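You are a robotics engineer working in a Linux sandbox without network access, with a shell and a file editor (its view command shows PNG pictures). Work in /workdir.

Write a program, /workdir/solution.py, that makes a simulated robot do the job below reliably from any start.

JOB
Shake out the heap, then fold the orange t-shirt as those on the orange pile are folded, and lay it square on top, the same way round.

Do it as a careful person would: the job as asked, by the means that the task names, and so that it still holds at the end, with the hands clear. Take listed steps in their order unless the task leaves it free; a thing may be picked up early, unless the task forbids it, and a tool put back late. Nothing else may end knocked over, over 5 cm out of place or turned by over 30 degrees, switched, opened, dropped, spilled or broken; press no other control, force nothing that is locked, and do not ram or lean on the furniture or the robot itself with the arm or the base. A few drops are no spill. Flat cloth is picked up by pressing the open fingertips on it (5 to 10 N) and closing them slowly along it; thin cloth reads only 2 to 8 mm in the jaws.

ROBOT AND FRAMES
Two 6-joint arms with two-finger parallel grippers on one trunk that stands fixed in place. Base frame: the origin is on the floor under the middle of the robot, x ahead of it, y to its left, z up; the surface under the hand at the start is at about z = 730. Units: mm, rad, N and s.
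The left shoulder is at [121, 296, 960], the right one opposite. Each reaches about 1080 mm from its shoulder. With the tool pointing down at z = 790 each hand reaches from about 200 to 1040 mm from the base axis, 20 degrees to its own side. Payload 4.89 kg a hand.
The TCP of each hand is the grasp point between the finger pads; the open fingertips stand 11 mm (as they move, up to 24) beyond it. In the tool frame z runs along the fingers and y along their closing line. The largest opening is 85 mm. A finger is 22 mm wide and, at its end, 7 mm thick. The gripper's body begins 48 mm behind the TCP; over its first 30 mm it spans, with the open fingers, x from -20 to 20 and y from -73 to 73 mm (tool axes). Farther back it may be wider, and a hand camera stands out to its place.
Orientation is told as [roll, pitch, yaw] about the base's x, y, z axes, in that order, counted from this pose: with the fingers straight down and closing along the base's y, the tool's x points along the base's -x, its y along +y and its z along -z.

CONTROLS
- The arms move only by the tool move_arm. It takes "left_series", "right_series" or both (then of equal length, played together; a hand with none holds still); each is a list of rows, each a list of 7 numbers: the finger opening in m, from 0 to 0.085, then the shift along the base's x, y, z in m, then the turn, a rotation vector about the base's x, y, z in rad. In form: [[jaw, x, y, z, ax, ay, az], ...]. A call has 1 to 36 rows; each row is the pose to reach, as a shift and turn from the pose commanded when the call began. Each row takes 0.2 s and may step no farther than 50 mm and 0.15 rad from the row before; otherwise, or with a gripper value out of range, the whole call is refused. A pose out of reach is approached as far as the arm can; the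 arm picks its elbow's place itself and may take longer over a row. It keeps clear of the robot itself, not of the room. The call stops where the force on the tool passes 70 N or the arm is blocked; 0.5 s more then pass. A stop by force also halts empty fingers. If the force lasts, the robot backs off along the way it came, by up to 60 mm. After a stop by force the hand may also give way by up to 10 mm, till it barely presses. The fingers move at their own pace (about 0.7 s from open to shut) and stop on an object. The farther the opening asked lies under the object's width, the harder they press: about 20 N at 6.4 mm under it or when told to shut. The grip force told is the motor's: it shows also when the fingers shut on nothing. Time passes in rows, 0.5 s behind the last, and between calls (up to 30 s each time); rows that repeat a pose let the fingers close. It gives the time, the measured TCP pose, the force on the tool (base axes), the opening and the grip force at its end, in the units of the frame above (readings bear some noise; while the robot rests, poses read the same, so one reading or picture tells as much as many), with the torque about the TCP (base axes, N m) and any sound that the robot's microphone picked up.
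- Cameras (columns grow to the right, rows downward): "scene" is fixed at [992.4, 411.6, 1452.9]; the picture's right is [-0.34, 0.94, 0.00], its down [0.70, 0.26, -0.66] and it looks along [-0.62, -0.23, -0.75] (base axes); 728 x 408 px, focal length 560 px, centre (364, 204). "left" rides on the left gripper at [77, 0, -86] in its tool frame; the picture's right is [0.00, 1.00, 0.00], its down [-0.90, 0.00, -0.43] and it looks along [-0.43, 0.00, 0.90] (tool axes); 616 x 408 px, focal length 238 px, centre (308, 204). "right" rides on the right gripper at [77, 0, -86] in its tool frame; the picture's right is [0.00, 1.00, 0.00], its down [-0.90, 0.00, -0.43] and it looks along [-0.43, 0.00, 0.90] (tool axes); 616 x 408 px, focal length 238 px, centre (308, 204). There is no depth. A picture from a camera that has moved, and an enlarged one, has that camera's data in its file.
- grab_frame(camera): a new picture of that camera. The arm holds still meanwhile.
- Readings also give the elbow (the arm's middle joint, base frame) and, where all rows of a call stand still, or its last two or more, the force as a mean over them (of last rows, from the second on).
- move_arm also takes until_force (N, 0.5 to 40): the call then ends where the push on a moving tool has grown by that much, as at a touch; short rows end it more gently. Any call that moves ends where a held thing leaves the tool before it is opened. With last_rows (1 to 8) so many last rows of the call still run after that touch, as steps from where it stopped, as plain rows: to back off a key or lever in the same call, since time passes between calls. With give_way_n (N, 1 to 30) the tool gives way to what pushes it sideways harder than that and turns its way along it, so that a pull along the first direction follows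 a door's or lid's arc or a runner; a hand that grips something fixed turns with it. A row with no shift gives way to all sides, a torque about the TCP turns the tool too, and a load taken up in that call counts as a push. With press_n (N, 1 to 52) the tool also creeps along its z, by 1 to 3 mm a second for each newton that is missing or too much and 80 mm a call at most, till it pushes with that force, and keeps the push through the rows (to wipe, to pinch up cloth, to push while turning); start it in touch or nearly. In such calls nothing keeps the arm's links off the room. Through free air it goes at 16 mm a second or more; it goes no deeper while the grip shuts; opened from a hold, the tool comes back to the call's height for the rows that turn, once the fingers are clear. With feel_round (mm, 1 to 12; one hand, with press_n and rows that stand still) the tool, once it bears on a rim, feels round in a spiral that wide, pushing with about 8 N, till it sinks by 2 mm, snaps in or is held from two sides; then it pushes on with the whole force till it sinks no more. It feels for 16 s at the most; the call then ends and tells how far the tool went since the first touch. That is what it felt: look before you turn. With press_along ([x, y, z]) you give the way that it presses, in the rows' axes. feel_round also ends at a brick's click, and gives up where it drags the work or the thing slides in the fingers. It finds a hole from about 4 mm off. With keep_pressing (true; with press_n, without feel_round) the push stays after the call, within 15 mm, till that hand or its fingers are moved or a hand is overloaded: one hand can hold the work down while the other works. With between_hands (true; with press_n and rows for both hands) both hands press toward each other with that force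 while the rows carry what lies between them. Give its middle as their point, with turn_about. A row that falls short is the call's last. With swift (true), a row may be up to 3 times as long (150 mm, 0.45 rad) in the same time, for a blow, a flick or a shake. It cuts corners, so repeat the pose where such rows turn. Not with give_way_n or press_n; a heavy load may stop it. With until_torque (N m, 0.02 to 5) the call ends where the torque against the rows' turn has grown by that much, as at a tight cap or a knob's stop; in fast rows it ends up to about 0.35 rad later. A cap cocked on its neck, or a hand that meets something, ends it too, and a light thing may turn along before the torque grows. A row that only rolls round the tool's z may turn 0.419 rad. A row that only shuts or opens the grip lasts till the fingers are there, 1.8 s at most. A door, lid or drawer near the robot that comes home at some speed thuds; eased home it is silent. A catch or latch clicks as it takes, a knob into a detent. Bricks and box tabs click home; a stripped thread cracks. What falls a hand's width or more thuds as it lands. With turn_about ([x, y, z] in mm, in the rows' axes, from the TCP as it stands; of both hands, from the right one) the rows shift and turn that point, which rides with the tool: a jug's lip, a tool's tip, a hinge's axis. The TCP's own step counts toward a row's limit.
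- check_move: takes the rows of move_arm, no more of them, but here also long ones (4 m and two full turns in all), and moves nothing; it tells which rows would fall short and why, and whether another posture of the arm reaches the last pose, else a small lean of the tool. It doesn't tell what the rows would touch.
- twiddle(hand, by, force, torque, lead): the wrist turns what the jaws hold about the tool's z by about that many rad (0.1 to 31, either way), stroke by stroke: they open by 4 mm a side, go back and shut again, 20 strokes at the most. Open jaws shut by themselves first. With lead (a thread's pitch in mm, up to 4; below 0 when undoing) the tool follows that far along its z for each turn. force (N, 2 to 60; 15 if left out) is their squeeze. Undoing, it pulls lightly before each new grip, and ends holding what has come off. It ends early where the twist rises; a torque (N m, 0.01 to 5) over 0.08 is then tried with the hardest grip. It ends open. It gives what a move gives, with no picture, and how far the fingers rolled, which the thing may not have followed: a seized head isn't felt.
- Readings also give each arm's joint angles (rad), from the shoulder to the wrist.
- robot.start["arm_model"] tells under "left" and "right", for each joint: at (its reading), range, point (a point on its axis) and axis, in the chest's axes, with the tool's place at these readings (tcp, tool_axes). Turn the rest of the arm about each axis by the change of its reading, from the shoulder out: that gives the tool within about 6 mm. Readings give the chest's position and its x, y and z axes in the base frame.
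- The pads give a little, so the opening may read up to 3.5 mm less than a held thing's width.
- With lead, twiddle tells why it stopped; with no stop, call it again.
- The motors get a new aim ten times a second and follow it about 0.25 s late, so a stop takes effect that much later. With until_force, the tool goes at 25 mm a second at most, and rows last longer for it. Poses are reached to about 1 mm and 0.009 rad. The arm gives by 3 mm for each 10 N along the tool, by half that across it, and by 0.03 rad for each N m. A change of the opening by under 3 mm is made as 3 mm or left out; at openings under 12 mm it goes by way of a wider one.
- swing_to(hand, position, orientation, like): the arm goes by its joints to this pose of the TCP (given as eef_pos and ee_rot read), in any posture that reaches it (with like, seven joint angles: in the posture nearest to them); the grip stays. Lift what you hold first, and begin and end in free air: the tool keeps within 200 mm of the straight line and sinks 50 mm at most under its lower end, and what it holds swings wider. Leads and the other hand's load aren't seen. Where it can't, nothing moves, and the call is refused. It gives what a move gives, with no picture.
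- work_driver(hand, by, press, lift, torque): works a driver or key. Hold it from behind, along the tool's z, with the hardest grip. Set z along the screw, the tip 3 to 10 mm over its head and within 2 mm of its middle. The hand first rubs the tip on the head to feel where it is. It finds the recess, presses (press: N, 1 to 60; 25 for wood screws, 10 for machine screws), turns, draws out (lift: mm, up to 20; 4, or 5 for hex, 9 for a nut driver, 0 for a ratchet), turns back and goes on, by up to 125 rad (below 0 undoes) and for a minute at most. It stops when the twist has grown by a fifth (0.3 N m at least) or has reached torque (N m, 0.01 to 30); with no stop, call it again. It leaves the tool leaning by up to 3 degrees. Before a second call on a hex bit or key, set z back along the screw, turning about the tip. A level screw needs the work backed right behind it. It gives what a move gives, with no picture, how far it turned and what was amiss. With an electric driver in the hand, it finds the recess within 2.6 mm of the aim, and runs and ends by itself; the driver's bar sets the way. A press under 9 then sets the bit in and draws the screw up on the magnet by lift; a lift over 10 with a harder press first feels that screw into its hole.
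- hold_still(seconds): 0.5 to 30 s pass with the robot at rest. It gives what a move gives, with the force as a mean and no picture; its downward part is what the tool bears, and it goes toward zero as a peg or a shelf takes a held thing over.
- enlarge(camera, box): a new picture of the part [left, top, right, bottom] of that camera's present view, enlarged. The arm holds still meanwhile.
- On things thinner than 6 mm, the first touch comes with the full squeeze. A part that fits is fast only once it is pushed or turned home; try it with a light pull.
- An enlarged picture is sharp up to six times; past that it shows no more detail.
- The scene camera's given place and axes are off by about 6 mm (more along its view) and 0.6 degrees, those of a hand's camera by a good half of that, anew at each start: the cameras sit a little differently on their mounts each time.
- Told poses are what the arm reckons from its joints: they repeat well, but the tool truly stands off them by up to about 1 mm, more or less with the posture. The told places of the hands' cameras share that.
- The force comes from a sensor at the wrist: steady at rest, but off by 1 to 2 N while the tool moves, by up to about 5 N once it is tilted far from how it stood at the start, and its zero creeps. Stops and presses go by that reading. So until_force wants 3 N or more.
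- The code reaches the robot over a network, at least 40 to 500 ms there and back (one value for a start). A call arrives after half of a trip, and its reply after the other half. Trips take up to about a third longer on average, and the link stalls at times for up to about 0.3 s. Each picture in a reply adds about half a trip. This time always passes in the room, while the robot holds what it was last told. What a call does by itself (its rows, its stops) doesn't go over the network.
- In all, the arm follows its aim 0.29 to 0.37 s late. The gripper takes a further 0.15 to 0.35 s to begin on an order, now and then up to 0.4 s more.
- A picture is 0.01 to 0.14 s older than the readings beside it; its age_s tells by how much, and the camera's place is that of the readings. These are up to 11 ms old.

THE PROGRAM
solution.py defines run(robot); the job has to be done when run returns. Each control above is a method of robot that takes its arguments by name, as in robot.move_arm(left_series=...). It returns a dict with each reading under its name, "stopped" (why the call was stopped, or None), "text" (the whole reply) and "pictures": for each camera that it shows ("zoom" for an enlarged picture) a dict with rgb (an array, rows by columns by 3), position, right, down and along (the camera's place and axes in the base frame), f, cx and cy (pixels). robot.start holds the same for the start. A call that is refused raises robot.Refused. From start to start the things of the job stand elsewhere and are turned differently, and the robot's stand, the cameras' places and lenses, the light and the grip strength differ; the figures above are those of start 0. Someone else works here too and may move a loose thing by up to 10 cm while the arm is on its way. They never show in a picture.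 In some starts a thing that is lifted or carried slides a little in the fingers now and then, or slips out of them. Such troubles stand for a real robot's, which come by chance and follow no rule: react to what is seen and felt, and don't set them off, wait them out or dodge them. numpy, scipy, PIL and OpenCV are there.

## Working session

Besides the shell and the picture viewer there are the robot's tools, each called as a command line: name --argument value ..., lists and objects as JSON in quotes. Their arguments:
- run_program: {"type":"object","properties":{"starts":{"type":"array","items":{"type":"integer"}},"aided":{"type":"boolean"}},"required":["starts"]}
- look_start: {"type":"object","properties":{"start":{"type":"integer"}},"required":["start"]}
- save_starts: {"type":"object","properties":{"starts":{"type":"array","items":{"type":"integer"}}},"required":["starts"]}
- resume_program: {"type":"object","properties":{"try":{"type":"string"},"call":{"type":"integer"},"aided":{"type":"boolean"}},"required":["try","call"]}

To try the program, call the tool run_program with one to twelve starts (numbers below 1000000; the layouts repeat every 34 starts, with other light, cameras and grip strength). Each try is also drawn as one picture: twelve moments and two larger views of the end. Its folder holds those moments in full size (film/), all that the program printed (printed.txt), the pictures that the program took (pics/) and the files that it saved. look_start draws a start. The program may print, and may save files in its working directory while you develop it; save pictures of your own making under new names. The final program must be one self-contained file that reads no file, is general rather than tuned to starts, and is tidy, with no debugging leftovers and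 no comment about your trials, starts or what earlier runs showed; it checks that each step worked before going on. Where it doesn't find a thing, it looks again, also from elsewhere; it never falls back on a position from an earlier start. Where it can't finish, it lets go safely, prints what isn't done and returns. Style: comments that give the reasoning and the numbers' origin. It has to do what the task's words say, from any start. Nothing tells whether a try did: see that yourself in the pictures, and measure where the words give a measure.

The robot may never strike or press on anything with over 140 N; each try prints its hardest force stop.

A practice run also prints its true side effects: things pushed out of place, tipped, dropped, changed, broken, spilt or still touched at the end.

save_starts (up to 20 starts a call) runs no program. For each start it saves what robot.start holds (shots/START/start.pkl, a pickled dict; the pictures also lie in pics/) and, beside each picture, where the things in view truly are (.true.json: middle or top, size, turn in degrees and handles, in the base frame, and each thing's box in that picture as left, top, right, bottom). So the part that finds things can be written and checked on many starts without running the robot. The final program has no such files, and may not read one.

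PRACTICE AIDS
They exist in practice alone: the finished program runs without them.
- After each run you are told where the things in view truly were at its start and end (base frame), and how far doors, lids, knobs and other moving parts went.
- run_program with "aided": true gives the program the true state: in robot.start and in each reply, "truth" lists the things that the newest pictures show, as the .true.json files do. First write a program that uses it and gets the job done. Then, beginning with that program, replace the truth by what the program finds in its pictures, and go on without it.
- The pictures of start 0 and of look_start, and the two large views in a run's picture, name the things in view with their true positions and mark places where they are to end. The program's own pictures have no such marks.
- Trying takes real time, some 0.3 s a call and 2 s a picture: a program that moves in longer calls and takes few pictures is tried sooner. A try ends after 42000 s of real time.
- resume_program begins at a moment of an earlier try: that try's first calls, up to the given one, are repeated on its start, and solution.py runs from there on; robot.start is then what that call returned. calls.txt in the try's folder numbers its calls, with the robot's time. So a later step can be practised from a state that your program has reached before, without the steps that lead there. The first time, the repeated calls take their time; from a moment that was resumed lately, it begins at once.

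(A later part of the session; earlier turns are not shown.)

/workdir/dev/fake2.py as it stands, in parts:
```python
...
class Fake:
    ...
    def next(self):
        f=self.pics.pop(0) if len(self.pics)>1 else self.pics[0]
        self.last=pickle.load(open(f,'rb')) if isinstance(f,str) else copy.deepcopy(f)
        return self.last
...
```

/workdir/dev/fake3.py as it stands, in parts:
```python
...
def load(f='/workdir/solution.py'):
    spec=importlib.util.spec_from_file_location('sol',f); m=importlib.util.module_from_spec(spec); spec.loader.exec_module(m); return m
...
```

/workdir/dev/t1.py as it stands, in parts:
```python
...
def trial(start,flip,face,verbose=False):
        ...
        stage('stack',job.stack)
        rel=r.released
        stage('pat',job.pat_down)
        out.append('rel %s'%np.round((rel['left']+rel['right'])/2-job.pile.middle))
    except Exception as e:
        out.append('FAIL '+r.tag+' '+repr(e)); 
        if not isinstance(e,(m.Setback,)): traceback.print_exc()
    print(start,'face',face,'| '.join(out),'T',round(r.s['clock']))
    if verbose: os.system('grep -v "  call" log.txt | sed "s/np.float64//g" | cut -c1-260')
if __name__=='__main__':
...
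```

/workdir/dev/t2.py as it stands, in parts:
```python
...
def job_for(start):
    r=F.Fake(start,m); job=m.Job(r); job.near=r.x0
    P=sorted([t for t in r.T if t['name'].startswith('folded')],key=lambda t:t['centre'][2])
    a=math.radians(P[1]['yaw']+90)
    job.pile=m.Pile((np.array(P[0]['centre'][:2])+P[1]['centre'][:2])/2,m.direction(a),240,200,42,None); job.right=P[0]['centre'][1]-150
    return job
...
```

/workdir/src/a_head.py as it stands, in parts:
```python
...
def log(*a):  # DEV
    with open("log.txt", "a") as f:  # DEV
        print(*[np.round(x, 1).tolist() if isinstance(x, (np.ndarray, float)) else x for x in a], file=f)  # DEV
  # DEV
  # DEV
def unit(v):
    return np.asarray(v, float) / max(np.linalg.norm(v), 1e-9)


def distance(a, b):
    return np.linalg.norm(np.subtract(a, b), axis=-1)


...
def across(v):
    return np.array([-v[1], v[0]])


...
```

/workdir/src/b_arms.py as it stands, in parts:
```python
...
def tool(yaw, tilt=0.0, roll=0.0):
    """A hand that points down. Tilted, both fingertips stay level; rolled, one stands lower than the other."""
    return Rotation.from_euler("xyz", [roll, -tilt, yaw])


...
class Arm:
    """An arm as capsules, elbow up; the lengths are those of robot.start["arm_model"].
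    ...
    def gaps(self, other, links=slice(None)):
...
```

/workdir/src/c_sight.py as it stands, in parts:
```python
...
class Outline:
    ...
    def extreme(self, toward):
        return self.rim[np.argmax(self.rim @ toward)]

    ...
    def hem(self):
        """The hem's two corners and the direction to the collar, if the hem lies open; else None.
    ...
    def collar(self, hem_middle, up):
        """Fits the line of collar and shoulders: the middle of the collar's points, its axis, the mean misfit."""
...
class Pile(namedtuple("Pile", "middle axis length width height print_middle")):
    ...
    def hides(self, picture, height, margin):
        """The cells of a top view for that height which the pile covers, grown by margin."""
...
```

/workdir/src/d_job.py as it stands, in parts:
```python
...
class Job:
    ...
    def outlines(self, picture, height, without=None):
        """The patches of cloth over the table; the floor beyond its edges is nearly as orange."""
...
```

View /workdir/view/g1.png

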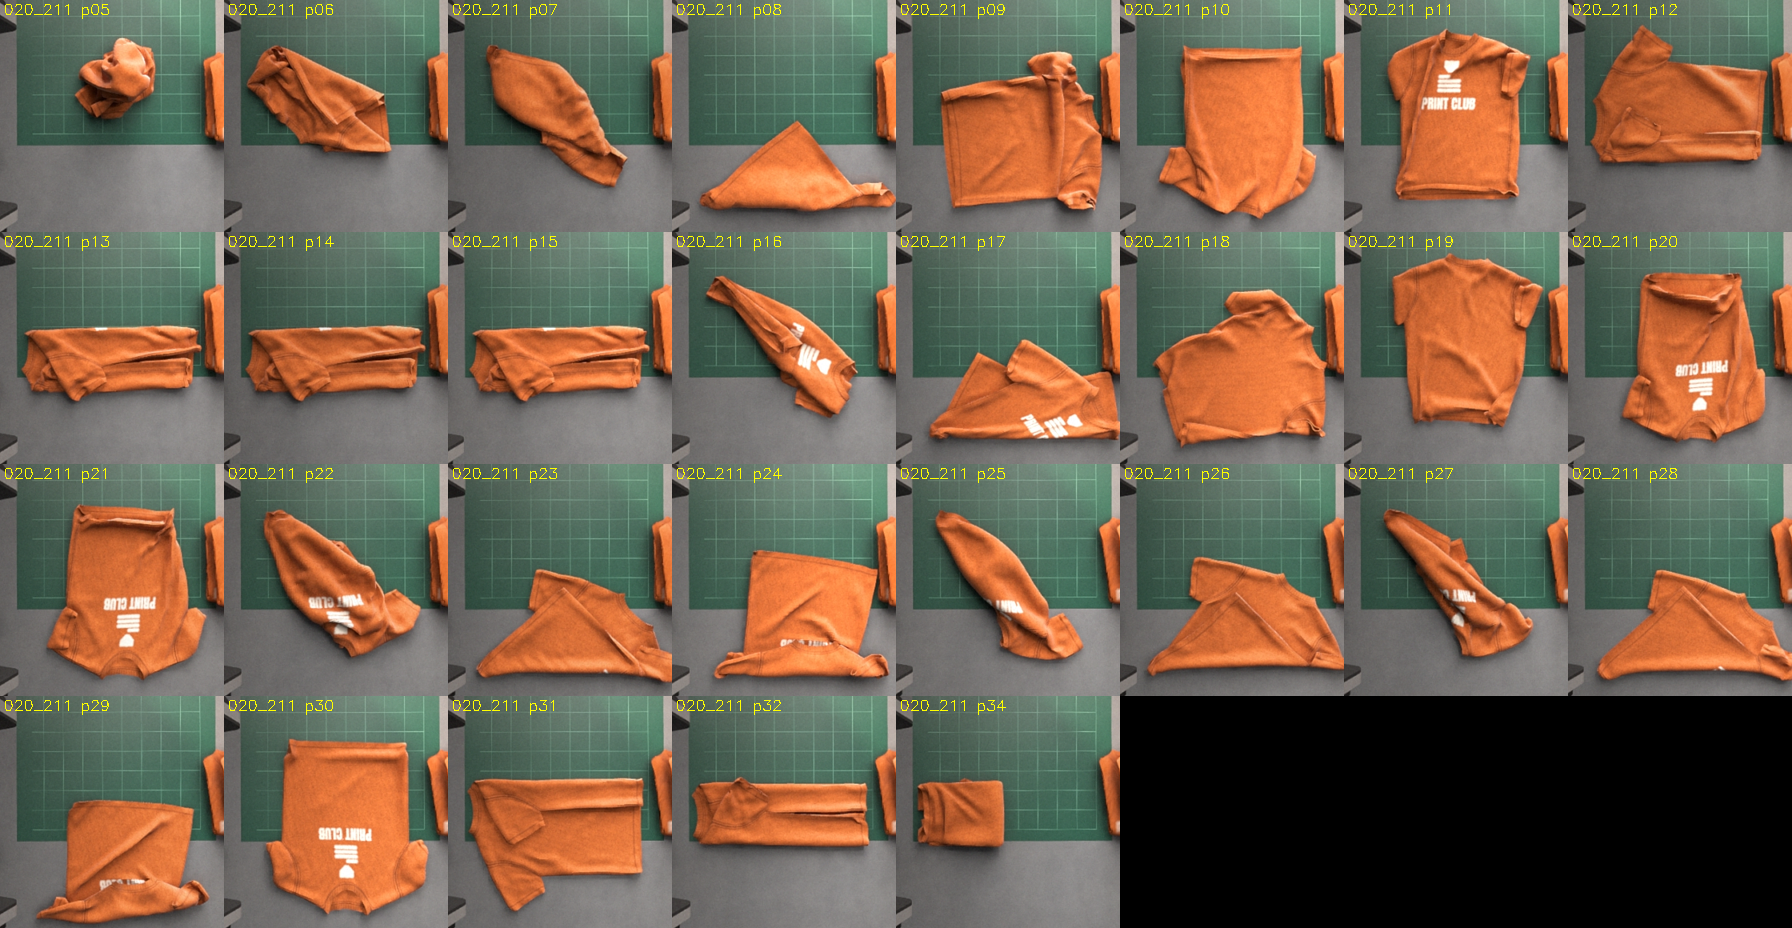

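```bash
cd /workdir; grep -E "^(picture|hem|HEM|ONE|TWO|CREASE|side|SIDE|ROUND|look|pile|survey|taut)" runs/020_start211/log.txt | sed 's/np.float64//g; s/array//g' | awk '/^picture/{printf "\n%s %s:", $1,$2; next} {printf " | %s", $0}' | cut -c1-330; grep -n -B3 -A12 "call 123 " runs/020_start209/log.txt | cut -c1-420; grep -n "^12[1-4]" runs/020_start209/calls.txt | cut -c1-400
```

```text
picture 1:
picture 2:
picture 3: | pile? [603.0, 6.0] [1.0, -0.0] 216.0 190.0 91.2 [552.9, -2.7] 5500
picture 4: | pile? [602.0, -6.0] [1.0, 0.0] 214.0 178.0 92.3 [551.5, -7.4] 5380 | survey 223.0 -249.0 Pile(middle=([602.        ,  -6.00000763]), axis=([1., 0.]), length=(214.0), width=(178.0), height=(38.90019199974404), print_middle=([551.48996283,  -7.37992565])) 83.0
picture 5: | look: area 27356.0 print 68 wall 603.0 | ONE {'left': ([717.0864326 , 229.22513569])}
picture 6: | look: area 59728.0 print 0 wall 603.0 | ONE {'left': ([478.16631466, 191.87251951])}
picture 7: | look: area 57212.0 print 0 wall 603.0 | TWO [734.0, 496.0] [384.0, 184.0] | taut 480.2
picture 8: | look: area 54840.0 print 0 wall 603.0 | TWO [544.0, 290.0] [344.0, 42.0] | taut 347.5
picture 9: | look: area 122728.0 print 0 wall 603.0 | hem [616.0, 484.0] [332.0, 456.0] collar [552.2, 92.1] misfit 4.1 length 385.9 False | HEM False
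picture 10: | look: area 125452.0 print 0 wall 603.0 | hem [730.0, 146.0] [732.0, 438.0] collar [310.9, 299.9] misfit 2.2 length 420.1 False | HEM True
picture 11: | look: area 123188.0 print 5656 wall 603.0 | hem [352.0, 460.0] [360.0, 166.0] collar [768.4, 294.1] misfit 2.3 length 412.8 True | CREASE {'left': ([731.10551293, 215.83637424]), 'right': ([373.88687153, 232.45673564])} {'left': ((-0.08000000000000007), (-1.1102230246251565e-16), -0.0), 'right': ((0.027204171397213
picture 12: | look: area 107968.0 print 0 wall 603.0 | side: length 440.7 crease -2.1 1.0 out hem 75.8 out sleeve 178.7 | SIDE {'right': ([663.07641134, 110.89597891]), 'left': ([773.06219847, 403.83265064])} {'right': ([564.78443093, 109.40451637]), 'left': ([445.96140262, 398.86928963])}
picture 13: | look: area 66592.0 print 0 wall 603.0 | side: length 451.1 crease -16.7 6.3 out hem -5.7 out sleeve 5.8 | ROUND the first fold is not straight
picture 14: | look: area 66656.0 print 0 wall 603.0 | ONE {'left': ([563.14410627, 103.93433545])}
picture 15: | look: area 66620.0 print 0 wall 603.0 | ONE {'left': ([593.47282593, 111.57601469])}
picture 16: | look: area 52208.0 print 3200 wall 603.0 | TWO [734.0, 490.0] [396.0, 182.0] | taut 454.3
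picture 17: | look: area 78312.0 print 2040 wall 603.0 | TWO [578.0, 272.0] [340.0, 514.0] | taut 355.5
picture 18: | look: area 119716.0 print 0 wall 603.0 | hem [522.0, 514.0] [316.0, 446.0] collar [562.1, 102.5] misfit 3.3 length 403.7 False | HEM False
picture 19: | look: area 120492.0 print 0 wall 603.0 | hem [374.0, 422.0] [364.0, 202.0] collar [786.6, 282.8] misfit 2.0 length 418.7 False | HEM True
picture 20: | look: area 118908.0 print 5632 wall 603.0 | hem [744.0, 174.0] [734.0, 408.0] collar [324.6, 283.5] misfit 1.4 length 414.5 True | HEM False
picture 21: | look: area 125540.0 print 5764 wall 603.0 | hem [732.0, 166.0] [744.0, 402.0] collar [312.8, 297.7] misfit 1.4 length 425.4 True | ONE {'left': ([735.46969563, 396.78138837])}
picture 22: | look: area 70368.0 print 4888 wall 603.0 | TWO [726.0, 492.0] [442.0, 126.0] | taut 484.2
picture 23: | look: area 81532.0 print 0 wall 603.0 | TWO [584.0, 374.0] [312.0, 30.0] | taut 428.0
picture 24: | look: area 97200.0 print 484 wall 603.0 | hem [588.0, 94.0] [628.0, 392.0] collar [308.1, 333.5] misfit 7.1 length 313.3 False | HEM False
picture 25: | look: area 54940.0 print 1640 wall 603.0 | TWO [730.0, 490.0] [390.0, 134.0] | taut 499.2 | ROUND the shirt could not be laid flat
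picture 26: | look: area 88920.0 print 0 wall 603.0 | ONE {'left': ([336.54371281, 521.09187596])}
picture 27: | look: area 52340.0 print 1720 wall 603.0 | TWO [730.0, 494.0] [412.0, 146.0] | taut 466.6
picture 28: | look: area 80632.0 print 0 wall 603.0 | TWO [582.0, 376.0] [314.0, 36.0] | taut 423.1
picture 29: | look: area 92448.0 print 856 wall 603.0 | hem [564.0, 116.0] [582.0, 410.0] collar [274.9, 351.0] misfit 5.5 length 310.8 False | HEM False
picture 30: | look: area 136308.0 print 5792 wall 603.0 | hem [726.0, 146.0] [740.0, 434.0] collar [306.6, 291.7] misfit 0.9 length 426.4 True | CREASE {'left': ([330.83034487, 209.65299258]), 'right': ([710.07216292, 210.01890098])} {'left': ((-0.04159265358979347), (-1.1102230246251565e-16), -0.0), 'right': ((-0.04857287530613
picture 31: | look: area 107184.0 print 0 wall 603.0 | side: length 438.0 crease -3.0 1.0 out hem 74.2 out sleeve 164.9 | SIDE {'right': ([412.98629323, 126.98636816]), 'left': ([320.98900359, 423.9753193 ])} {'right': ([531.04451985, 126.66281286]), 'left': ([624.66829588, 423.14304316])}
picture 32: | look: area 66660.0 print 0 wall 603.0 | side: length 442.1 crease -10.0 3.2 out hem -8.1 out sleeve -2.7
picture 33: | pile? [605.8, -26.7] [1.0, 0.1] 215.1 203.7 91.4 [559.5, -42.2] 5916
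picture 34: | look: area 33204.0 print 0 wall 603.0
picture 35:
164-  call 122 t=353.1 dt=6.1 real 122  l [237.0, 589.0, 1084.0] o=3.2 r [238.0, 195.0, 1080.0] o=2.9
165-   SHORT left [624.0, 589.0, 743.0] [245.2, 589.4, 1051.7]  1.663, 1.499, 2.613]; right_elbow: [129.2, -291.0, 1359.1]; left joints allow a turn about the tool's z of: [0.349, -5.585]; right joints allow a turn about the tool's z of: [0.349, -5.585]; chest position: [0.2, -0.0, 960.1]; chest axes: [[1.0, 0.0, 0.0001], [0.0, 1.0, 0.0001], [-0.0001, -0.0001, 1.0]]
166-   SHORT right [624.0, 196.2, 743.0] [247.7, 195.9, 1040.7]  1.663, 1.499, 2.613]; right_elbow: [129.2, -291.0, 1359.1]; left joints allow a turn about the tool's z of: [0.349, -5.585]; right joints allow a turn about the tool's z of: [0.349, -5.585]; chest position: [0.2, -0.0, 960.1]; chest axes: [[1.0, 0.0, 0.0001], [0.0, 1.0, 0.0001], [-0.0001, -0.0001, 1.0]]
167:  call 123 t=354.5 dt=1.4 real 26  l [245.0, 589.0, 1052.0] o=3.2 r [248.0, 196.0, 1041.0] o=2.9
168-ROUND an arm fell short of its aim
169-  call 124 t=356.9 dt=2.4 real 42  l [245.0, 590.0, 1051.0] o=3.2 r [248.0, 196.0, 1041.0] o=40.0
170-  call 125 t=359.6 dt=2.7 real 45  r [350.0, -320.0, 980.0] o=40.0
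171-  call 126 t=366.8 dt=7.2 real 110  l [719.0, 542.0, 744.0] o=3.2
172-  call 127 t=369.2 dt=2.4 real 31  l [719.0, 542.0, 798.0] o=29.9
173-  call 128 t=372.2 dt=3.0 real 6  l [548.0, 550.0, 1237.0] o=85.3 r [350.0, -320.0, 980.0] o=40.0
174-picture 20 []
175-look: area 55508.0 print 0 wall 663.0
176-TWO [736.0, 556.0] [436.0, 222.0]
177-  call 130 t=376.1 dt=3.9 real 12  l [729.0, 549.0, 740.0] o=40.0 r [441.0, 230.0, 741.0] o=40.0
178-  call 131 t=378.8 dt=2.7 real 50  l [729.0, 548.0, 734.0] o=3.2 r [442.0, 231.0, 732.0] o=2.9 [-1.4, -2.3, 7.2] [0.2, 1.4, 7.5]
179-  call 132 t=381.9 dt=3.1 real 67  l [640.0, 543.0, 1111.0] o=3.2 r [639.0, 131.0, 1112.0] o=2.9
121:121 347.0 s move_arm
122:122 353.1 s move_arm
123:123 354.5 s move_arm
124:124 356.9 s move_arm
```

```bash
cd /workdir; grep -E "^(CREASE|survey)" runs/020_start209/log.txt | sed 's/np.float64//g; s/array//g' | cut -c1-330; grep -h -B1 -A2 SHORT runs/01[3-9]*/log.txt | cut -c1-260 | head -40; cat dev/t2.py | head -50; cat dev/stages.py
```

```text
survey 219.0 -159.0 Pile(middle=([580.9083252 ,  25.46990967]), axis=([ 0.96351792, -0.26764383]), length=(222.6456028744172), width=(182.17785025598505), height=(40.90009599987195), print_middle=([531.10286458,  40.01041667])) 143.0
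CREASE {'left': ([326.99464653, 282.62829546]), 'right': ([708.06467242, 257.18546882])} {'left': ((-0.0015926535897934357), (-1.1102230246251565e-16), -0.0), 'right': ((-0.012819810472900706), (0.19999999999999984), -0.0)}
CREASE {'left': ([328.85113203, 271.08409144]), 'right': ([714.04465254, 271.58109696])} {'left': ((-0.03159265358979324), (-1.1102230246251565e-16), -0.0), 'right': ((-0.012986282920172343), (0.2999999999999998), -0.0)}
CREASE {'left': ([768.94458836, 310.34851398]), 'right': ([397.79691862, 285.42428668])} {'left': ((-0.03000000000000025), (-1.1102230246251565e-16), -0.0), 'right': ((0.04079368286786522), (-1.1102230246251565e-16), -0.0)}
  call 46 t=119.6 dt=6.7 real 270  l [359.0, 324.0, 732.0] o=4.1 r [742.0, 308.0, 737.0] o=6.0 [1.2, 0.5, 6.2] [-3.1, -1.0, 7.3]
   SHORT left [312.8, 621.4, 1087.2] [347.2, 375.7, 924.5] 's z of: [2.443, -3.491]; right joints allow a turn about the tool's z of: [2.269, -3.665]; chest position: [-0.0, -0.2, 959.9]; chest axes: [[1.0, 0.0001, 0.0], [-0.0001, 1.0, 0.0], [0.0, 0.0, 1.0]]; 
   SHORT right [312.8, 230.0, 1087.2] [721.2, 285.0, 922.6] 's z of: [2.443, -3.491]; right joints allow a turn about the tool's z of: [2.269, -3.665]; chest position: [-0.0, -0.2, 959.9]; chest axes: [[1.0, 0.0001, 0.0], [-0.0001, 1.0, 0.0], [0.0, 0.0, 1.0]];
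  call 47 t=121.7 dt=2.1 real 103 stopped in row 6 (right hand): the held thing left the tool; the commanded pose is now the l [347.0, 376.0, 925.0] o=4.1 r [721.0, 285.0, 923.0] o=0.0
ROUND stopped in row 6 (right hand): the held thing left the tool; the commanded pose is now the measured one
--
  call 113 t=310.8 dt=1.1 real 27  l [672.0, 271.0, 788.0] o=40.0 r [561.0, 282.0, 778.0] o=3.2
   SHORT left [480.0, 625.0, 1080.0] [671.6, 271.0, 789.1] ow 4: the arm would meet the other arm; short by 61.0 mm and 0.157 rad); left joints allow a turn about the tool's z of: [2.967, -3.142]; right joints allow a turn about the tool's z of: [0.698, -0.524
   SHORT right [800.0, 305.0, 744.0] [524.3, 269.6, 936.2] ow 4: the arm would meet the other arm; short by 61.0 mm and 0.157 rad); left joints allow a turn about the tool's z of: [2.967, -3.142]; right joints allow a turn about the tool's z of: [0.698, -0.524
  call 114 t=312.6 dt=1.8 real 38  l [672.0, 271.0, 789.0] o=40.0 r [524.0, 270.0, 936.0] o=2.7
  call 115 t=314.9 dt=2.3 real 34  r [524.0, 269.0, 991.0] o=29.9
--
HALF 450.1 168.2 0.9 {'left': array([684.95758376, 133.8692545 ]), 'right': array([556.49017493, 139.88200208])} {'left': (np.float64(-0.02726610903050375), np.float64(-0.20000000000000007)), 'right': (np.float64(-0.02726610903050375), np.float64(0.19999999999
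   SHORT left [686.1, 133.8, 748.1] [688.9, 132.5, 756.1]  2.456, 1.695, 0.724]; right_elbow: [288.9, -213.0, 1251.8]; left joints allow a turn about the tool's z of: [3.142, -2.793]; right joints allow a turn about the tool's z of: [2.269, -3.665]; chest posi
  call 58 t=149.2 dt=3.2 real 22  l [689.0, 133.0, 756.0] o=42.8 r [553.0, 140.0, 744.0] o=40.3
  call 59 t=152.3 dt=3.1 real 130  l [686.0, 134.0, 745.0] o=0.0 r [556.0, 140.0, 734.0] o=2.3 [-0.9, 0.4, -0.3] [-0.9, -0.2, 6.2]
import sys; sys.path.insert(0,'/workdir/dev')
import fake3 as F, os, glob, pickle, numpy as np, cv2, lay, math
m=F.load()
def job_for(start):
    r=F.Fake(start,m); job=m.Job(r); job.near=r.x0
    P=sorted([t for t in r.T if t['name'].startswith('folded')],key=lambda t:t['centre'][2])
    a=math.radians(P[1]['yaw']+90)
    job.pile=m.Pile((np.array(P[0]['centre'][:2])+P[1]['centre'][:2])/2,m.direction(a),240,200,42,None); job.right=P[0]['centre'][1]-150
    return job
def px(p): return (int((900-p[1])/2),int((1100-p[0])/2))
def canvas(p,h=5): return np.ascontiguousarray(m.top_view(p,h,p['rgb'])[::-1,::-1])
if __name__=='__main__':
  ims=[]
  for f in sys.argv[1:]:
    start=int(f.split('start')[1].split('/')[0])%34; job=job_for(start); p=pickle.load(open(f,'rb'))
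    sh=job.outlines(p,5,job.pile.hides(p,5,6))[0]; hem=sh.hem(); im=canvas(p)
    for q in sh.rim: im[px(q)[::-1]]=(0,255,255)
    out='%s area %d print %d ends %d moved %s wall %d'%(f[5:],sh.area,len(sh.print)*4,m.distance(*sh.ends()),job.pile_has_moved(p),job.find_wall(p)-job.pile.left_edge())
    if hem:
        c,up=hem; col,ax,mis=sh.collar(np.mean(c,0),up)
        out+=' | hem w %d len %d misfit %.1f'%(m.distance(*c),m.distance(col,np.mean(c,0)),mis)
        for q in c: cv2.circle(im,px(q),4,(255,0,0),-1)
        cv2.circle(im,px(col),4,(0,0,255),-1)
    else:
        for q in sh.ends(): cv2.circle(im,px(q),4,(255,0,255),-1)
        t=job.two_corners(sh,'two',1)
        for q in t or []: cv2.circle(im,px(q),7,(255,255,255),2)
    print(out); cv2.putText(im,f[5:-4],(90,95),0,0.55,(255,255,0),2); ims.append(im[70:470,80:470])
  cols=5
  while len(ims)%cols: ims.append(np.zeros_like(ims[0]))
  cv2.imwrite('view/a.png',np.vstack([np.hstack(ims[i:i+cols]) for i in range(0,len(ims),cols)])[...,::-1])
"""Per run one row: the last K looks at the lane as top views (wide pictures only)."""
import sys; sys.path.insert(0,'/workdir/dev')
import t2,glob,pickle,numpy as np,cv2
m=t2.m
def wide(d):
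    out=[]
    for f in sorted(glob.glob(d+'/p[0-9][0-9].pkl')):
        p=pickle.load(open(f,'rb'))
        if p['position'][2]>1340: out.append((f[-7:-4],p))
    return out
def crop(p,name,e,S=1.0,h=5):
    im=t2.canvas(p,h); c0=int((900-(e+500))/2); im=im[125:415,c0:c0+280]
    im=cv2.resize(im,None,fx=S,fy=S,interpolation=cv2.INTER_CUBIC); cv2.putText(im,name,(3,14),0,0.5,(255,255,0),1); return im
if __name__=='__main__':
    K=int(sys.argv[1]); S=float(sys.argv[2]); rows=[]
    for d in sys.argv[3:]:
        skip=0
        if ':' in d: d,skip=d.split(':'); skip=int(skip)
        s=int(d.split('start')[1]); e=t2.job_for(s%34).pile.left_edge()
        W=wide(d); W=W[:len(W)-skip][-K:]
        ims=[crop(p,d[5:].replace('start','')+' '+n,e,S) for n,p in W]
        while len(ims)<K: ims.append(np.zeros_like(ims[0]))
        rows.append(np.hstack(ims))
    cv2.imwrite('view/a.png',np.vstack(rows)[...,::-1])
```

```bash
cd /workdir; grep -n -E "call (46|47|48|121|122) " runs/020_start209/log.txt | cut -c1-200; python3 - <<'EOF'
import sys; sys.path.insert(0,'/workdir/dev')
import t2, numpy as np
m=t2.m
for yaw in (-1.5,-1.6):
  for x in (237,247,270,290):
    for z in (1084,1042):
        out=[]
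        for h,y in (('left',589),('right',196)):
            a=m.Arm(h,np.array([x,y,z*1.]),m.tool(yaw)); G=a.gaps(a,slice(3))[:,5:]
            out.append((h,round(a.room),round(a.roll,2),round(G.min()),np.unravel_index(G.argmin(),G.shape)))
        A={h:m.Arm(h,np.array([x,y,z*1.]),m.tool(yaw)) for h,y in (('left',589),('right',196))}
        G=A['left'].gaps(A['right'])-np.maximum.outer(m.Arm.GAPS,m.Arm.GAPS)
        print(yaw,x,z,str(out).replace('np.int64',''),'clear',round(G.min()),[int(k) for k in np.unravel_index(G.argmin(),G.shape)])
EOF
grep -h -E "call .* l \[2[0-9][0-9].0, .* r \[2" runs/01[5-9]*/log.txt runs/020*/log.txt | sed 's/.*real [0-9]* //' | sort | awk 'NR<=60'
```

```text
64:  call 46 t=132.4 dt=6.8 real 241  l [328.0, 284.0, 733.0] o=4.0 r [708.0, 256.0, 735.0] o=4.0 [1.4, -1.0, 6.3] [-1.3, -1.3, 6.6]
65:  call 47 t=138.4 dt=6.0 real 200  l [236.0, 586.0, 1083.0] o=3.6 r [237.0, 197.0, 1082.0] o=4.0
66:  call 48 t=141.9 dt=3.5 real 135  l [622.0, 586.0, 740.0] o=3.6 r [624.0, 197.0, 740.0] o=4.0
163:  call 121 t=347.0 dt=2.6 real 49  l [330.0, 271.0, 733.0] o=3.2 r [715.0, 271.0, 735.0] o=3.2 [0.5, -1.7, 8.1] [-2.3, -1.0, 10.4]
164:  call 122 t=353.1 dt=6.1 real 122  l [237.0, 589.0, 1084.0] o=3.2 r [238.0, 195.0, 1080.0] o=2.9
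-1.5 237 1084 [('left', 50, -2.84, 175, ((1), (5))), ('right', 140, -2.58, 292, ((2), (1)))] clear -57 [3, 6]
-1.5 237 1042 [('left', 50, -2.84, 154, ((1), (5))), ('right', 164, -2.58, 292, ((2), (1)))] clear -85 [3, 6]
-1.5 247 1084 [('left', 57, -2.8, 182, ((1), (5))), ('right', 137, -2.57, 292, ((2), (1)))] clear -49 [3, 6]
-1.5 247 1042 [('left', 57, -2.8, 162, ((1), (5))), ('right', 161, -2.57, 292, ((2), (1)))] clear -69 [3, 6]
-1.5 270 1084 [('left', 75, -2.7, 200, ((1), (5))), ('right', 131, -2.53, 292, ((2), (1)))] clear -19 [3, 6]
-1.5 270 1042 [('left', 75, -2.7, 181, ((1), (5))), ('right', 155, -2.53, 292, ((2), (1)))] clear -29 [3, 6]
-1.5 290 1084 [('left', 90, -2.62, 215, ((1), (5))), ('right', 126, -2.51, 292, ((2), (1)))] clear 9 [3, 6]
-1.5 290 1042 [('left', 90, -2.62, 198, ((1), (5))), ('right', 149, -2.51, 292, ((2), (1)))] clear 5 [3, 6]
-1.6 237 1084 [('left', 50, -2.94, 175, ((1), (5))), ('right', 140, -2.68, 292, ((2), (1)))] clear -58 [2, 9]
-1.6 237 1042 [('left', 50, -2.94, 154, ((1), (5))), ('right', 164, -2.68, 292, ((2), (1)))] clear -85 [3, 6]
-1.6 247 1084 [('left', 57, -2.9, 182, ((1), (5))), ('right', 137, -2.67, 292, ((2), (1)))] clear -49 [3, 6]
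-1.6 247 1042 [('left', 57, -2.9, 162, ((1), (5))), ('right', 161, -2.67, 292, ((2), (1)))] clear -69 [3, 6]
-1.6 270 1084 [('left', 75, -2.8, 200, ((1), (5))), ('right', 131, -2.63, 292, ((2), (1)))] clear -19 [3, 6]
-1.6 270 1042 [('left', 75, -2.8, 181, ((1), (5))), ('right', 155, -2.63, 292, ((2), (1)))] clear -29 [3, 6]
-1.6 290 1084 [('left', 90, -2.72, 215, ((1), (5))), ('right', 126, -2.61, 292, ((2), (1)))] clear 9 [3, 6]
-1.6 290 1042 [('left', 90, -2.72, 198, ((1), (5))), ('right', 149, -2.61, 292, ((2), (1)))] clear 5 [3, 6]
 l [230.0, 571.0, 1086.0] o=2.9 r [230.0, 171.0, 1084.0] o=3.1
 l [231.0, 468.0, 1084.0] o=4.1 r [232.0, 83.0, 1081.0] o=3.7
 l [233.0, 601.0, 1085.0] o=3.3 r [232.0, 208.0, 1082.0] o=3.3
 l [234.0, 561.0, 1085.0] o=4.1 r [234.0, 169.0, 1082.0] o=4.1
 l [235.0, 541.0, 1086.0] o=3.6 r [235.0, 150.0, 1082.0] o=4.5
 l [235.0, 545.0, 1085.0] o=3.9 r [235.0, 147.0, 1082.0] o=3.9
 l [235.0, 621.0, 1084.0] o=3.2 r [236.0, 230.0, 1080.0] o=3.6
 l [235.0, 628.0, 1085.0] o=4.1 r [235.0, 231.0, 1081.0] o=4.1
 l [235.0, 637.0, 1086.0] o=3.1 r [235.0, 239.0, 1081.0] o=2.4
 l [235.0, 649.0, 1085.0] o=3.6 r [236.0, 253.0, 1080.0] o=2.1
 l [236.0, 558.0, 1083.0] o=3.1 r [235.0, 169.0, 1081.0] o=3.1
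 l [236.0, 586.0, 1083.0] o=3.6 r [237.0, 197.0, 1082.0] o=4.0
 l [237.0, 589.0, 1084.0] o=3.2 r [238.0, 195.0, 1080.0] o=2.9
 l [237.0, 629.0, 1084.0] o=3.7 r [237.0, 232.0, 1083.0] o=3.7
 l [238.0, 585.0, 1083.0] o=3.5 r [237.0, 191.0, 1080.0] o=3.5
 l [238.0, 640.0, 1085.0] o=2.9 r [238.0, 240.0, 1081.0] o=3.1
 l [240.0, 539.0, 1083.0] o=4.0 r [241.0, 147.0, 1081.0] o=4.0
 l [240.0, 542.0, 1083.0] o=4.0 r [240.0, 148.0, 1082.0] o=4.0
 l [240.0, 544.0, 1084.0] o=4.1 r [241.0, 160.0, 1082.0] o=3.5
 l [240.0, 560.0, 1083.0] o=3.9 r [241.0, 164.0, 1081.0] o=3.6
 l [240.0, 613.0, 1082.0] o=4.0 r [240.0, 222.0, 1080.0] o=3.2
 l [243.0, 525.0, 1082.0] o=4.3 r [244.0, 137.0, 1081.0] o=4.0
 l [245.0, 589.0, 1052.0] o=3.2 r [248.0, 196.0, 1041.0] o=2.9
 l [245.0, 590.0, 1051.0] o=3.2 r [248.0, 196.0, 1041.0] o=40.0
 l [263.0, 427.0, 1189.0] o=4.3 r [265.0, 146.0, 1189.0] o=3.1
 l [263.0, 473.0, 1189.0] o=2.4 r [265.0, 163.0, 1189.0] o=2.4
 l [263.0, 500.0, 1190.0] o=3.7 r [265.0, 209.0, 1188.0] o=2.2
 l [264.0, 385.0, 1190.0] o=3.1 r [264.0, 189.0, 1189.0] o=3.6
 l [264.0, 387.0, 1189.0] o=3.1 r [265.0, 83.0, 1187.0] o=2.4
 l [264.0, 399.0, 1189.0] o=2.9 r [264.0, 176.0, 1187.0] o=3.6
 l [264.0, 409.0, 1189.0] o=2.8 r [265.0, 116.0, 1190.0] o=2.0
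 l [264.0, 437.0, 1189.0] o=3.6 r [265.0, 163.0, 1189.0] o=2.0
 l [264.0, 448.0, 1189.0] o=2.9 r [265.0, 148.0, 1188.0] o=2.3
 l [264.0, 454.0, 1190.0] o=3.1 r [265.0, 146.0, 1190.0] o=2.8
 l [264.0, 460.0, 1189.0] o=2.5 r [265.0, 169.0, 1189.0] o=2.8
 l [264.0, 462.0, 1188.0] o=3.2 r [265.0, 161.0, 1190.0] o=2.3
 l [264.0, 475.0, 1188.0] o=2.4 r [264.0, 168.0, 1191.0] o=2.4
 l [264.0, 490.0, 1188.0] o=3.2 r [265.0, 203.0, 1188.0] o=2.9
 l [264.0, 490.0, 1189.0] o=2.3 r [265.0, 193.0, 1188.0] o=2.9
 l [264.0, 492.0, 1188.0] o=2.9 r [265.0, 204.0, 1187.0] o=3.6
 l [264.0, 493.0, 1190.0] o=2.2 r [263.0, 217.0, 1188.0] o=2.2
 l [264.0, 494.0, 1189.0] o=3.7 r [265.0, 216.0, 1186.0] o=2.2
 l [264.0, 494.0, 1189.0] o=4.1 r [263.0, 214.0, 1189.0] o=2.2
 l [264.0, 498.0, 1187.0] o=3.7 r [264.0, 211.0, 1188.0] o=2.2
 l [264.0, 499.0, 1190.0] o=3.0 r [264.0, 209.0, 1188.0] o=3.0
 l [264.0, 502.0, 1188.0] o=4.4 r [264.0, 206.0, 1189.0] o=2.2
 l [264.0, 506.0, 1189.0] o=3.3 r [265.0, 210.0, 1190.0] o=1.9
 l [264.0, 527.0, 1189.0] o=2.7 r [264.0, 238.0, 1187.0] o=2.4
 l [264.0, 530.0, 1189.0] o=3.0 r [265.0, 234.0, 1191.0] o=3.3
 l [265.0, 426.0, 1191.0] o=3.1 r [265.0, 149.0, 1186.0] o=3.1
 l [265.0, 443.0, 1189.0] o=2.4 r [265.0, 151.0, 1189.0] o=2.4
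 l [265.0, 468.0, 1189.0] o=3.1 r [265.0, 169.0, 1188.0] o=2.5
 l [265.0, 493.0, 1190.0] o=2.2 r [264.0, 215.0, 1188.0] o=2.2
 l [265.0, 500.0, 1189.0] o=2.2 r [266.0, 209.0, 1188.0] o=2.2
 l [265.0, 500.0, 1189.0] o=3.0 r [265.0, 210.0, 1186.0] o=3.3
 l [265.0, 519.0, 1189.0] o=4.0 r [264.0, 225.0, 1188.0] o=3.2
 l [280.0, 553.0, 1085.0] o=2.7 r [280.0, 155.0, 1084.0] o=2.7
 l [288.0, 382.0, 1188.0] o=3.1 r [291.0, 83.0, 1189.0] o=2.4
 l [288.0, 440.0, 1189.0] o=2.4 r [289.0, 151.0, 1190.0] o=2.4
 l [288.0, 496.0, 1084.0] o=4.4 r [289.0, 111.0, 1082.0] o=2.4
```

```bash
cd /workdir; cat > dev/flat.py <<'EOF'
"""Every look after a HEM lay: measures, and what followed."""
import sys; sys.path.insert(0,'/workdir/dev')
import t2,pickle,numpy as np,re,glob
m=t2.m
for d in sys.argv[1:]:
    s=int(d.split('start')[1]); job=t2.job_for(s%34)
    L=[l for l in open(d+'/log.txt') if not l.startswith('  ')]
    n=0; last=None
    for i,l in enumerate(L):
        w=l.split()
        if not w: continue
        if w[0]=='picture': n=int(w[1])
        if w[0]=='hem' and last=='HEM':
            p=pickle.load(open(d+'/p%02d.pkl'%n,'rb'))
            sh=job.outlines(p,5,job.pile.hides(p,5,6))[0]; hem=sh.hem()
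            if not hem: continue
            c,up=hem; hm=np.mean(c,0); col,ax,mis=sh.collar(hm,up)
            al=m.unit(c[0]-c[1]); sp=m.unit(col-hm)
            off=(sh.print.mean(0)-hm)@m.across(sp) if sh.face_up else np.nan
            tips=[sh.extreme(k*m.across(up)+0.4*up) for k in (1,-1)]
            dep=(sh.points-hm)@sp; side=(sh.points-hm)@m.across(sp); band=(dep>60)&(dep<180)
            nxt=[x.split()[0] for x in L[i+1:i+2]]
            out=''
            if nxt==['CREASE']:
                out=next((x.strip()[:95] for x in L[i+1:] if x.split()[0] in('FINAL','ROUND')),'').replace('overhang far, left, near, right ','')
                sd=next((x.split() for x in L[i+1:] if x.startswith('side:')),None)
                if sd: out='hem %s slv %s '%(sd[8],sd[11])+out
            print(d[5:].replace('start',''),'p%02d'%n,'w %3d body %3d len %3d mis %4.1f area %3d'%(m.distance(*c),np.ptp(side[band]),m.distance(col,hm),mis,sh.area/1000),'print %4.0f skew %4.1f axis %4.1f top %3d'%(off,np.degrees(al@sp),np.degrees(m.across(sp)@ax),m.distance(*tips)),[int((t-hm)@m.across(sp)) for t in tips],*nxt,out)
        if w[0] in('ONE','TWO','HEM','CREASE','SETBACK'): last=w[0]
EOF
python3 dev/flat.py runs/01[6-9]* runs/020* 2>&1 | cut -c1-215
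```

```text
016_37 p08 w 304 body 316 len 430 mis  1.4 area 136 print    1 skew -0.4 axis -1.7 top 362 [182, -179] CREASE hem 139.2 slv 146.9 FINAL overhang far, near, left, right [21.0, 19.0, 5.0, 23.0] print shift 9.3 10.4 55
016_38 p09 w 300 body 312 len 398 mis  1.5 area 123 print  nan skew  0.6 axis -3.6 top 395 [181, -209] HEM 
016_38 p10 w 298 body 316 len 419 mis  1.6 area 137 print   -0 skew -6.5 axis  3.1 top 428 [237, -187] CREASE hem 64.9 slv 147.2 FINAL overhang far, near, left, right [-3.6, 11.3, 28.7, 32.8] print shift -2.9 3.9 64
016_45 p17 w 222 body 290 len 396 mis  1.6 area 116 print  nan skew -1.6 axis  4.2 top 418 [214, -200] HEM 
016_45 p18 w 268 body 287 len 379 mis  4.6 area 106 print    3 skew -1.7 axis  4.1 top 323 [146, -173] HEM 
016_45 p19 w 276 body 305 len 402 mis  2.6 area 120 print    5 skew -1.5 axis  1.1 top 356 [179, -175] CREASE hem 70.8 slv 153.9 ROUND the first fold is not straight
016_45 p31 w 298 body 317 len 407 mis  1.4 area 137 print    4 skew  0.7 axis -0.6 top 479 [234, -244] CREASE hem 53.6 slv 147.1 FINAL overhang far, near, left, right [25.7, 5.5, 26.6, 28.7] print shift 46.8 9.0 611
016_53 p09 w 300 body 319 len 405 mis  1.3 area 130 print  nan skew  1.7 axis -1.7 top 418 [192, -225] HEM 
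016_53 p10 w 302 body 320 len 427 mis  2.5 area 137 print    4 skew -3.0 axis  1.6 top 402 [215, -186] CREASE hem 145.3 slv 141.9 ROUND the fingers shut on nothing
016_53 p18 w 304 body 318 len 399 mis  1.9 area 133 print   10 skew -3.8 axis -0.9 top 452 [240, -211] CREASE hem 65.6 slv 157.5 FINAL overhang far, near, left, right [13.9, 6.7, 31.6, 25.5] print shift 30.2 3.7 672
016_59 p10 w 298 body 316 len 404 mis  3.1 area 133 print  nan skew -0.1 axis -3.7 top 466 [247, -218] HEM 
016_59 p11 w 292 body 324 len 422 mis  2.1 area 138 print   13 skew -5.0 axis -0.3 top 444 [248, -193] CREASE hem 69.8 slv 160.3 FINAL overhang far, near, left, right [-1.2, 11.3, 10.3, 14.4] print shift 3.3 -4.6 66
016_66 p09 w 296 body 322 len 431 mis  1.0 area 140 print   -1 skew -1.5 axis  3.3 top 396 [209, -186] CREASE hem 70.5 slv 153.8 FINAL overhang far, near, left, right [-0.6, 10.2, 17.1, 14.4] print shift 6.4 0.7 519
017_121 p09 w 300 body 316 len 433 mis  1.3 area 134 print    2 skew -2.0 axis  2.1 top 369 [189, -177] CREASE hem 72.7 slv 161.2 FINAL [7.1, 26.3, 9.8, 20.5] print shift [16.7, 1.5] bulge 25.7
017_121 p19 w 302 body 320 len 431 mis  1.3 area 139 print  nan skew  2.5 axis -5.5 top 398 [210, -187] HEM 
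017_121 p20 w 304 body 315 len 418 mis  2.1 area 138 print   -3 skew -2.3 axis  3.4 top 434 [195, -239] CREASE hem 72.4 slv 148.0 FINAL [-3.1, 5.8, 18.7, 4.4] print shift [3.6, 8.2] bulge 9.1 6
017_130 p09 w 294 body 324 len 441 mis  1.8 area 141 print   -5 skew -1.5 axis  1.6 top 370 [187, -181] CREASE hem 82.4 slv 168.5 ROUND the pack is not square
017_130 p20 w 310 body 318 len 432 mis  3.6 area 141 print    4 skew  1.6 axis -4.4 top 382 [196, -185] CREASE hem 85.0 slv 164.5 ROUND the fingers shut on nothing
017_139 p08 w 318 body 324 len 434 mis  1.6 area 140 print   -5 skew -0.8 axis -1.7 top 366 [177, -188] CREASE hem 76.0 slv 157.6 ROUND the first fold is not straight
017_139 p14 w 290 body 316 len 435 mis  2.6 area 138 print  nan skew -0.0 axis -1.1 top 378 [189, -188] HEM 
017_139 p15 w 298 body 320 len 425 mis  2.8 area 136 print   -5 skew -0.2 axis  4.6 top 410 [181, -228] CREASE hem 79.9 slv 146.3 FINAL [9.0, 7.0, 13.0, 1.0] print shift [23.9, 1.8] bulge 12.0 
017_140 p09 w 320 body 320 len 438 mis  1.6 area 142 print    1 skew -2.3 axis  4.3 top 374 [187, -186] CREASE hem 87.6 slv 171.7 ROUND stopped in row 6 (right hand): the held thing left the tool; the commanded pose
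017_140 p14 w 294 body 322 len 442 mis  2.2 area 142 print   -3 skew  0.5 axis -0.5 top 380 [190, -189] CREASE hem 87.6 slv 171.7 ROUND the fingers shut on nothing
017_147 p09 w 298 body 320 len 431 mis  1.3 area 139 print   -5 skew -3.7 axis  4.4 top 404 [203, -197] CREASE hem 79.6 slv 163.7 FINAL [3.8, 19.8, 2.7, 39.5] print shift [8.4, -12.8] bulge 12.
017_147 p19 w 306 body 325 len 436 mis  1.7 area 142 print  nan skew  0.5 axis -0.5 top 380 [182, -196] HEM 
017_147 p20 w 306 body 316 len 433 mis  1.2 area 137 print   -4 skew  0.1 axis  0.7 top 396 [195, -201] CREASE hem 77.1 slv 150.8 FINAL [-1.0, 8.9, 7.9, -3.0] print shift [6.0, 4.8] bulge 9.9 6
017_148 p09 w 302 body 321 len 430 mis  1.2 area 137 print   -5 skew -0.6 axis  2.8 top 362 [192, -168] CREASE hem 80.4 slv 167.7 ROUND the fingers shut on nothing
017_148 p15 w 312 body 319 len 426 mis  1.3 area 136 print  nan skew -3.1 axis  2.2 top 385 [202, -178] HEM 
017_148 p16 w 312 body 318 len 429 mis  1.0 area 141 print   -1 skew  2.1 axis -1.1 top 424 [193, -229] CREASE hem 82.7 slv 157.6 FINAL [-1.8, -0.6, 6.2, 19.9] print shift [11.7, 4.4] bulge 12.
018_153 p09 w 306 body 322 len 431 mis  1.2 area 141 print   -5 skew -0.4 axis  0.5 top 364 [185, -178] CREASE hem 72.7 slv 161.5 FINAL [6.4, 3.9, 9.6, 7.5] print shift [7.9, -3.1] bulge 9.1 59
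018_155 p09 w 312 body 326 len 439 mis  2.0 area 142 print   -1 skew -0.9 axis  2.2 top 393 [198, -193] CREASE hem 74.7 slv 165.0 FINAL [-2.9, 0.5, 13.1, 7.8] print shift [-4.3, 1.6] bulge 7.4 
018_164 p09 w 308 body 321 len 433 mis  1.2 area 140 print   -4 skew -2.2 axis  2.6 top 368 [191, -176] CREASE hem 142.7 slv 139.2 ROUND front and back have come apart at the hem
018_174 p09 w 298 body 313 len 434 mis  1.2 area 138 print   -0 skew -3.1 axis  4.9 top 384 [187, -196] CREASE hem 81.2 slv 154.6 FINAL [-3.6, 4.8, 13.7, 12.1] print shift [-2.9, 0.5] bulge 7.1
018_181 p09 w 298 body 321 len 429 mis  1.1 area 137 print    1 skew -2.2 axis  2.7 top 384 [201, -181] CREASE hem 68.1 slv 163.4 FINAL [-3.6, 1.6, 13.5, 16.8] print shift [-1.2, 12.7] bulge 13
018_182 p09 w 310 body 325 len 441 mis  1.5 area 143 print    1 skew -2.2 axis  1.6 top 402 [221, -175] CREASE hem 69.8 slv 153.3 FINAL [8.0, 7.9, 17.0, 6.1] print shift [11.1, 4.1] bulge 6.0 6
019_169 p09 w 316 body 327 len 437 mis  1.5 area 142 print   -0 skew -1.0 axis  3.8 top 372 [195, -175] CREASE hem 83.7 slv 163.0 FINAL [11.1, 15.0, 3.9, 17.3] print shift [15.9, 16.1] bulge 11
019_171 p10 w 310 body 324 len 436 mis  1.4 area 141 print   -0 skew -0.2 axis -1.2 top 382 [192, -189] CREASE hem 71.6 slv 162.6 FINAL [1.0, 1.0, 15.4, 9.0] print shift [0.6, 2.6] bulge 6.5 62
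019_176 p09 w 300 body 316 len 434 mis  1.3 area 138 print    3 skew -1.9 axis  1.6 top 374 [204, -166] CREASE hem 72.0 slv 161.7 FINAL [-0.9, 1.3, 10.6, 4.3] print shift [3.7, 4.1] bulge 5.3 6
019_183 p09 w 298 body 323 len 430 mis  1.5 area 140 print    3 skew -1.4 axis  2.3 top 394 [205, -188] CREASE hem 75.0 slv 157.1 FINAL [3.9, 6.4, 10.8, -0.8] print shift [10.7, 5.0] bulge 7.4 
019_195 p10 w 310 body 326 len 430 mis  1.8 area 140 print    3 skew -4.9 axis -0.3 top 376 [200, -175] CREASE hem 78.1 slv 170.8 FINAL [-4.4, -2.9, 19.4, -2.5] print shift [-10.8, -0.1] bulge 
019_202 p09 w 316 body 326 len 428 mis  1.1 area 139 print   -4 skew -3.1 axis  5.5 top 378 [193, -183] CREASE hem 73.9 slv 162.7 FINAL [-2.9, 12.8, 18.3, 6.7] print shift [-7.1, 3.6] bulge 7.2
020_204 p09 w 306 body 324 len 435 mis  1.5 area 142 print   -4 skew -2.3 axis  3.3 top 405 [205, -195] CREASE hem 80.4 slv 164.9 FINAL [2.1, -3.3, 15.4, 2.7] print shift [5.3, 4.1] bulge 7.1 5
020_206 p10 w 304 body 319 len 439 mis  1.6 area 140 print   -0 skew -1.4 axis  2.6 top 368 [187, -180] CREASE hem 85.3 slv 104.1 FINAL [6.8, -2.9, 15.0, 3.6] print shift [14.6, 0.4] bulge 3.9 
020_207 p08 w 294 body 320 len 432 mis  1.5 area 138 print   -2 skew  1.2 axis -1.1 top 370 [177, -192] CREASE hem 73.8 slv 160.8 FINAL [11.0, -1.0, -5.0, 1.0] print shift [31.9, 7.7] bulge 6.0
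020_207 p18 w 288 body 317 len 434 mis  1.4 area 137 print    1 skew -1.1 axis  1.1 top 380 [205, -174] CREASE hem 82.2 slv 161.3 FINAL [9.0, -1.0, 3.0, -3.0] print shift [12.7, 10.2] bulge 4.0
020_209 p09 w 312 body 320 len 430 mis  1.8 area 138 print   -4 skew -2.7 axis  3.3 top 370 [193, -176] CREASE hem 70.4 slv 165.1 FINAL [3.0, 5.0, 13.7, 10.9] print shift [4.0, 10.4] bulge 15.5
020_209 p19 w 308 body 322 len 437 mis  1.5 area 141 print    3 skew  0.6 axis -1.7 top 380 [196, -183] CREASE hem 78.5 slv 162.4 ROUND an arm fell short of its aim
020_209 p23 w 294 body 315 len 435 mis  1.4 area 135 print   -4 skew  1.0 axis -5.0 top 370 [174, -195] CREASE hem 78.5 slv 162.4 FINAL [13.0, 3.4, 4.8, 2.2] print shift [23.7, 3.2] bulge 5.6 5
020_211 p10 w 292 body 306 len 420 mis  2.2 area 125 print  nan skew -0.7 axis -3.0 top 380 [178, -201] HEM 
020_211 p11 w 294 body 300 len 412 mis  2.3 area 123 print   36 skew -4.2 axis -2.0 top 348 [188, -158] CREASE hem 75.8 slv 178.7 ROUND the first fold is not straight
020_211 p19 w 220 body 296 len 418 mis  2.0 area 120 print  nan skew -1.4 axis -2.5 top 366 [189, -177] HEM 
020_211 p20 w 234 body 292 len 414 mis  1.4 area 118 print   22 skew -1.4 axis -0.6 top 350 [172, -177] HEM 
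020_211 p21 w 236 body 299 len 425 mis  1.4 area 125 print   16 skew  1.1 axis -0.5 top 374 [189, -184] ONE 
020_211 p30 w 288 body 315 len 426 mis  0.9 area 136 print   -2 skew  2.5 axis -2.2 top 376 [193, -182] CREASE hem 74.2 slv 164.9 FINAL [-0.6, -4.3, 7.4, -3.0] print shift [5.3, 5.7] bulge 2.6 
020_212 p12 w 312 body 328 len 441 mis  1.9 area 145 print    0 skew  0.1 axis -1.0 top 398 [206, -191] CREASE hem 82.4 slv 166.5 FINAL [7.0, -3.0, 13.0, -1.0] print shift [14.9, 2.8] bulge 4.0
020_213 p08 w 308 body 324 len 437 mis  1.5 area 140 print   -7 skew  1.1 axis -0.5 top 356 [173, -182] CREASE hem 79.2 slv 161.0 FINAL [12.2, 2.9, 4.6, 2.3] print shift [17.6, -5.7] bulge 7.2 
020_214 p09 w 306 body 323 len 434 mis  1.9 area 141 print   -2 skew -1.1 axis  4.4 top 410 [212, -196] CREASE hem 75.3 slv 158.3 FINAL [4.5, -3.1, 12.6, 1.8] print shift [13.3, 6.6] bulge 3.8 
020_218 p10 w 312 body 320 len 433 mis  1.8 area 137 print    1 skew -0.6 axis -1.2 top 342 [163, -178] CREASE hem 70.2 slv 157.4 FINAL [11.3, -2.2, 10.5, 2.0] print shift [18.9, 4.2] bulge 3.6
020_219 p09 w 312 body 322 len 434 mis  2.4 area 143 print   -5 skew  0.0 axis  3.8 top 418 [222, -195] CREASE hem 82.6 slv 168.4 FINAL [12.4, 1.0, 12.9, 0.8] print shift [18.8, 2.6] bulge 4.8 
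020_219 p19 w 314 body 320 len 415 mis  7.6 area 119 print  nan skew -3.6 axis -9.6 top 292 [179, -109] HEM 
020_219 p20 w 312 body 317 len 403 mis  6.3 area 115 print   53 skew -2.6 axis  5.3 top 270 [131, -131] HEM 
020_219 p21 w 300 body 309 len 412 mis  4.9 area 117 print   59 skew -5.0 axis  0.4 top 301 [178, -119] CREASE hem 66.4 slv 198.4 ROUND the second side stays unfolded
020_219 p29 w 288 body 302 len 392 mis 18.1 area 100 print   67 skew  4.5 axis  8.4 top 216 [82, -130] HEM 
020_219 p30 w 300 body 313 len 389 mis 14.8 area 102 print  nan skew  1.9 axis  7.7 top 252 [118, -128] HEM 
020_219 p31 w 318 body 320 len 386 mis  8.6 area 106 print  nan skew  5.5 axis  2.2 top 296 [95, -159] ONE 
020_219 p34 w 314 body 313 len 394 mis  6.5 area 106 print  nan skew  3.4 axis -6.0 top 230 [118, -112] HEM 
020_219 p35 w 314 body 324 len 381 mis 11.6 area 105 print  nan skew  0.7 axis 12.8 top 280 [118, -162] HEM 
020_219 p36 w 320 body 318 len 386 mis  7.7 area 108 print  nan skew  0.1 axis -7.6 top 216 [112, -103] ONE 
020_219 p41 w 304 body 316 len 378 mis 10.0 area 104 print  nan skew -1.1 axis 13.6 top 268 [122, -142] HEM 
020_219 p42 w 314 body 318 len 375 mis 11.4 area 106 print  nan skew -0.2 axis -13.6 top 256 [129, -114] HEM 
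020_219 p43 w 310 body 328 len 373 mis  8.7 area 106 print  nan skew  1.6 axis 11.3 top 278 [124, -153] ONE 
020_219 p47 w 302 body 308 len 390 mis 11.9 area 103 print  nan skew -2.4 axis  9.3 top 261 [125, -131] HEM 
020_219 p48 w 312 body 311 len 371 mis 12.0 area 102 print  nan skew -2.1 axis -12.6 top 236 [146, -88] HEM 
020_219 p53 w 314 body 319 len 393 mis 12.5 area 105 print  nan skew  4.5 axis  9.5 top 237 [76, -145] HEM 
020_219 p54 w 310 body 321 len 383 mis  7.3 area 106 print  -61 skew -3.5 axis -8.6 top 277 [155, -108] HEM 
020_219 p55 w 306 body 315 len 377 mis  8.7 area 105 print  -62 skew -5.9 axis -8.7 top 246 [121, -116] ONE 
020_219 p60 w 300 body 296 len 411 mis  6.1 area 111 print  -61 skew  1.7 axis  4.3 top 284 [129, -154] HEM 
020_220 p09 w 308 body 318 len 427 mis  1.4 area 135 print    0 skew -3.1 axis  4.4 top 366 [185, -179] CREASE hem 67.3 slv 147.1 FINAL [8.6, -1.3, -3.7, 0.9] print shift [19.2, 6.3] bulge 4.9 
020_237 p12 w 302 body 323 len 432 mis  1.2 area 138 print    1 skew -3.6 axis  3.7 top 364 [192, -170] CREASE hem 83.0 slv 165.5 FINAL [15.0, -0.1, 1.1, -3.0] print shift [21.2, 17.7] bulge 3.
```

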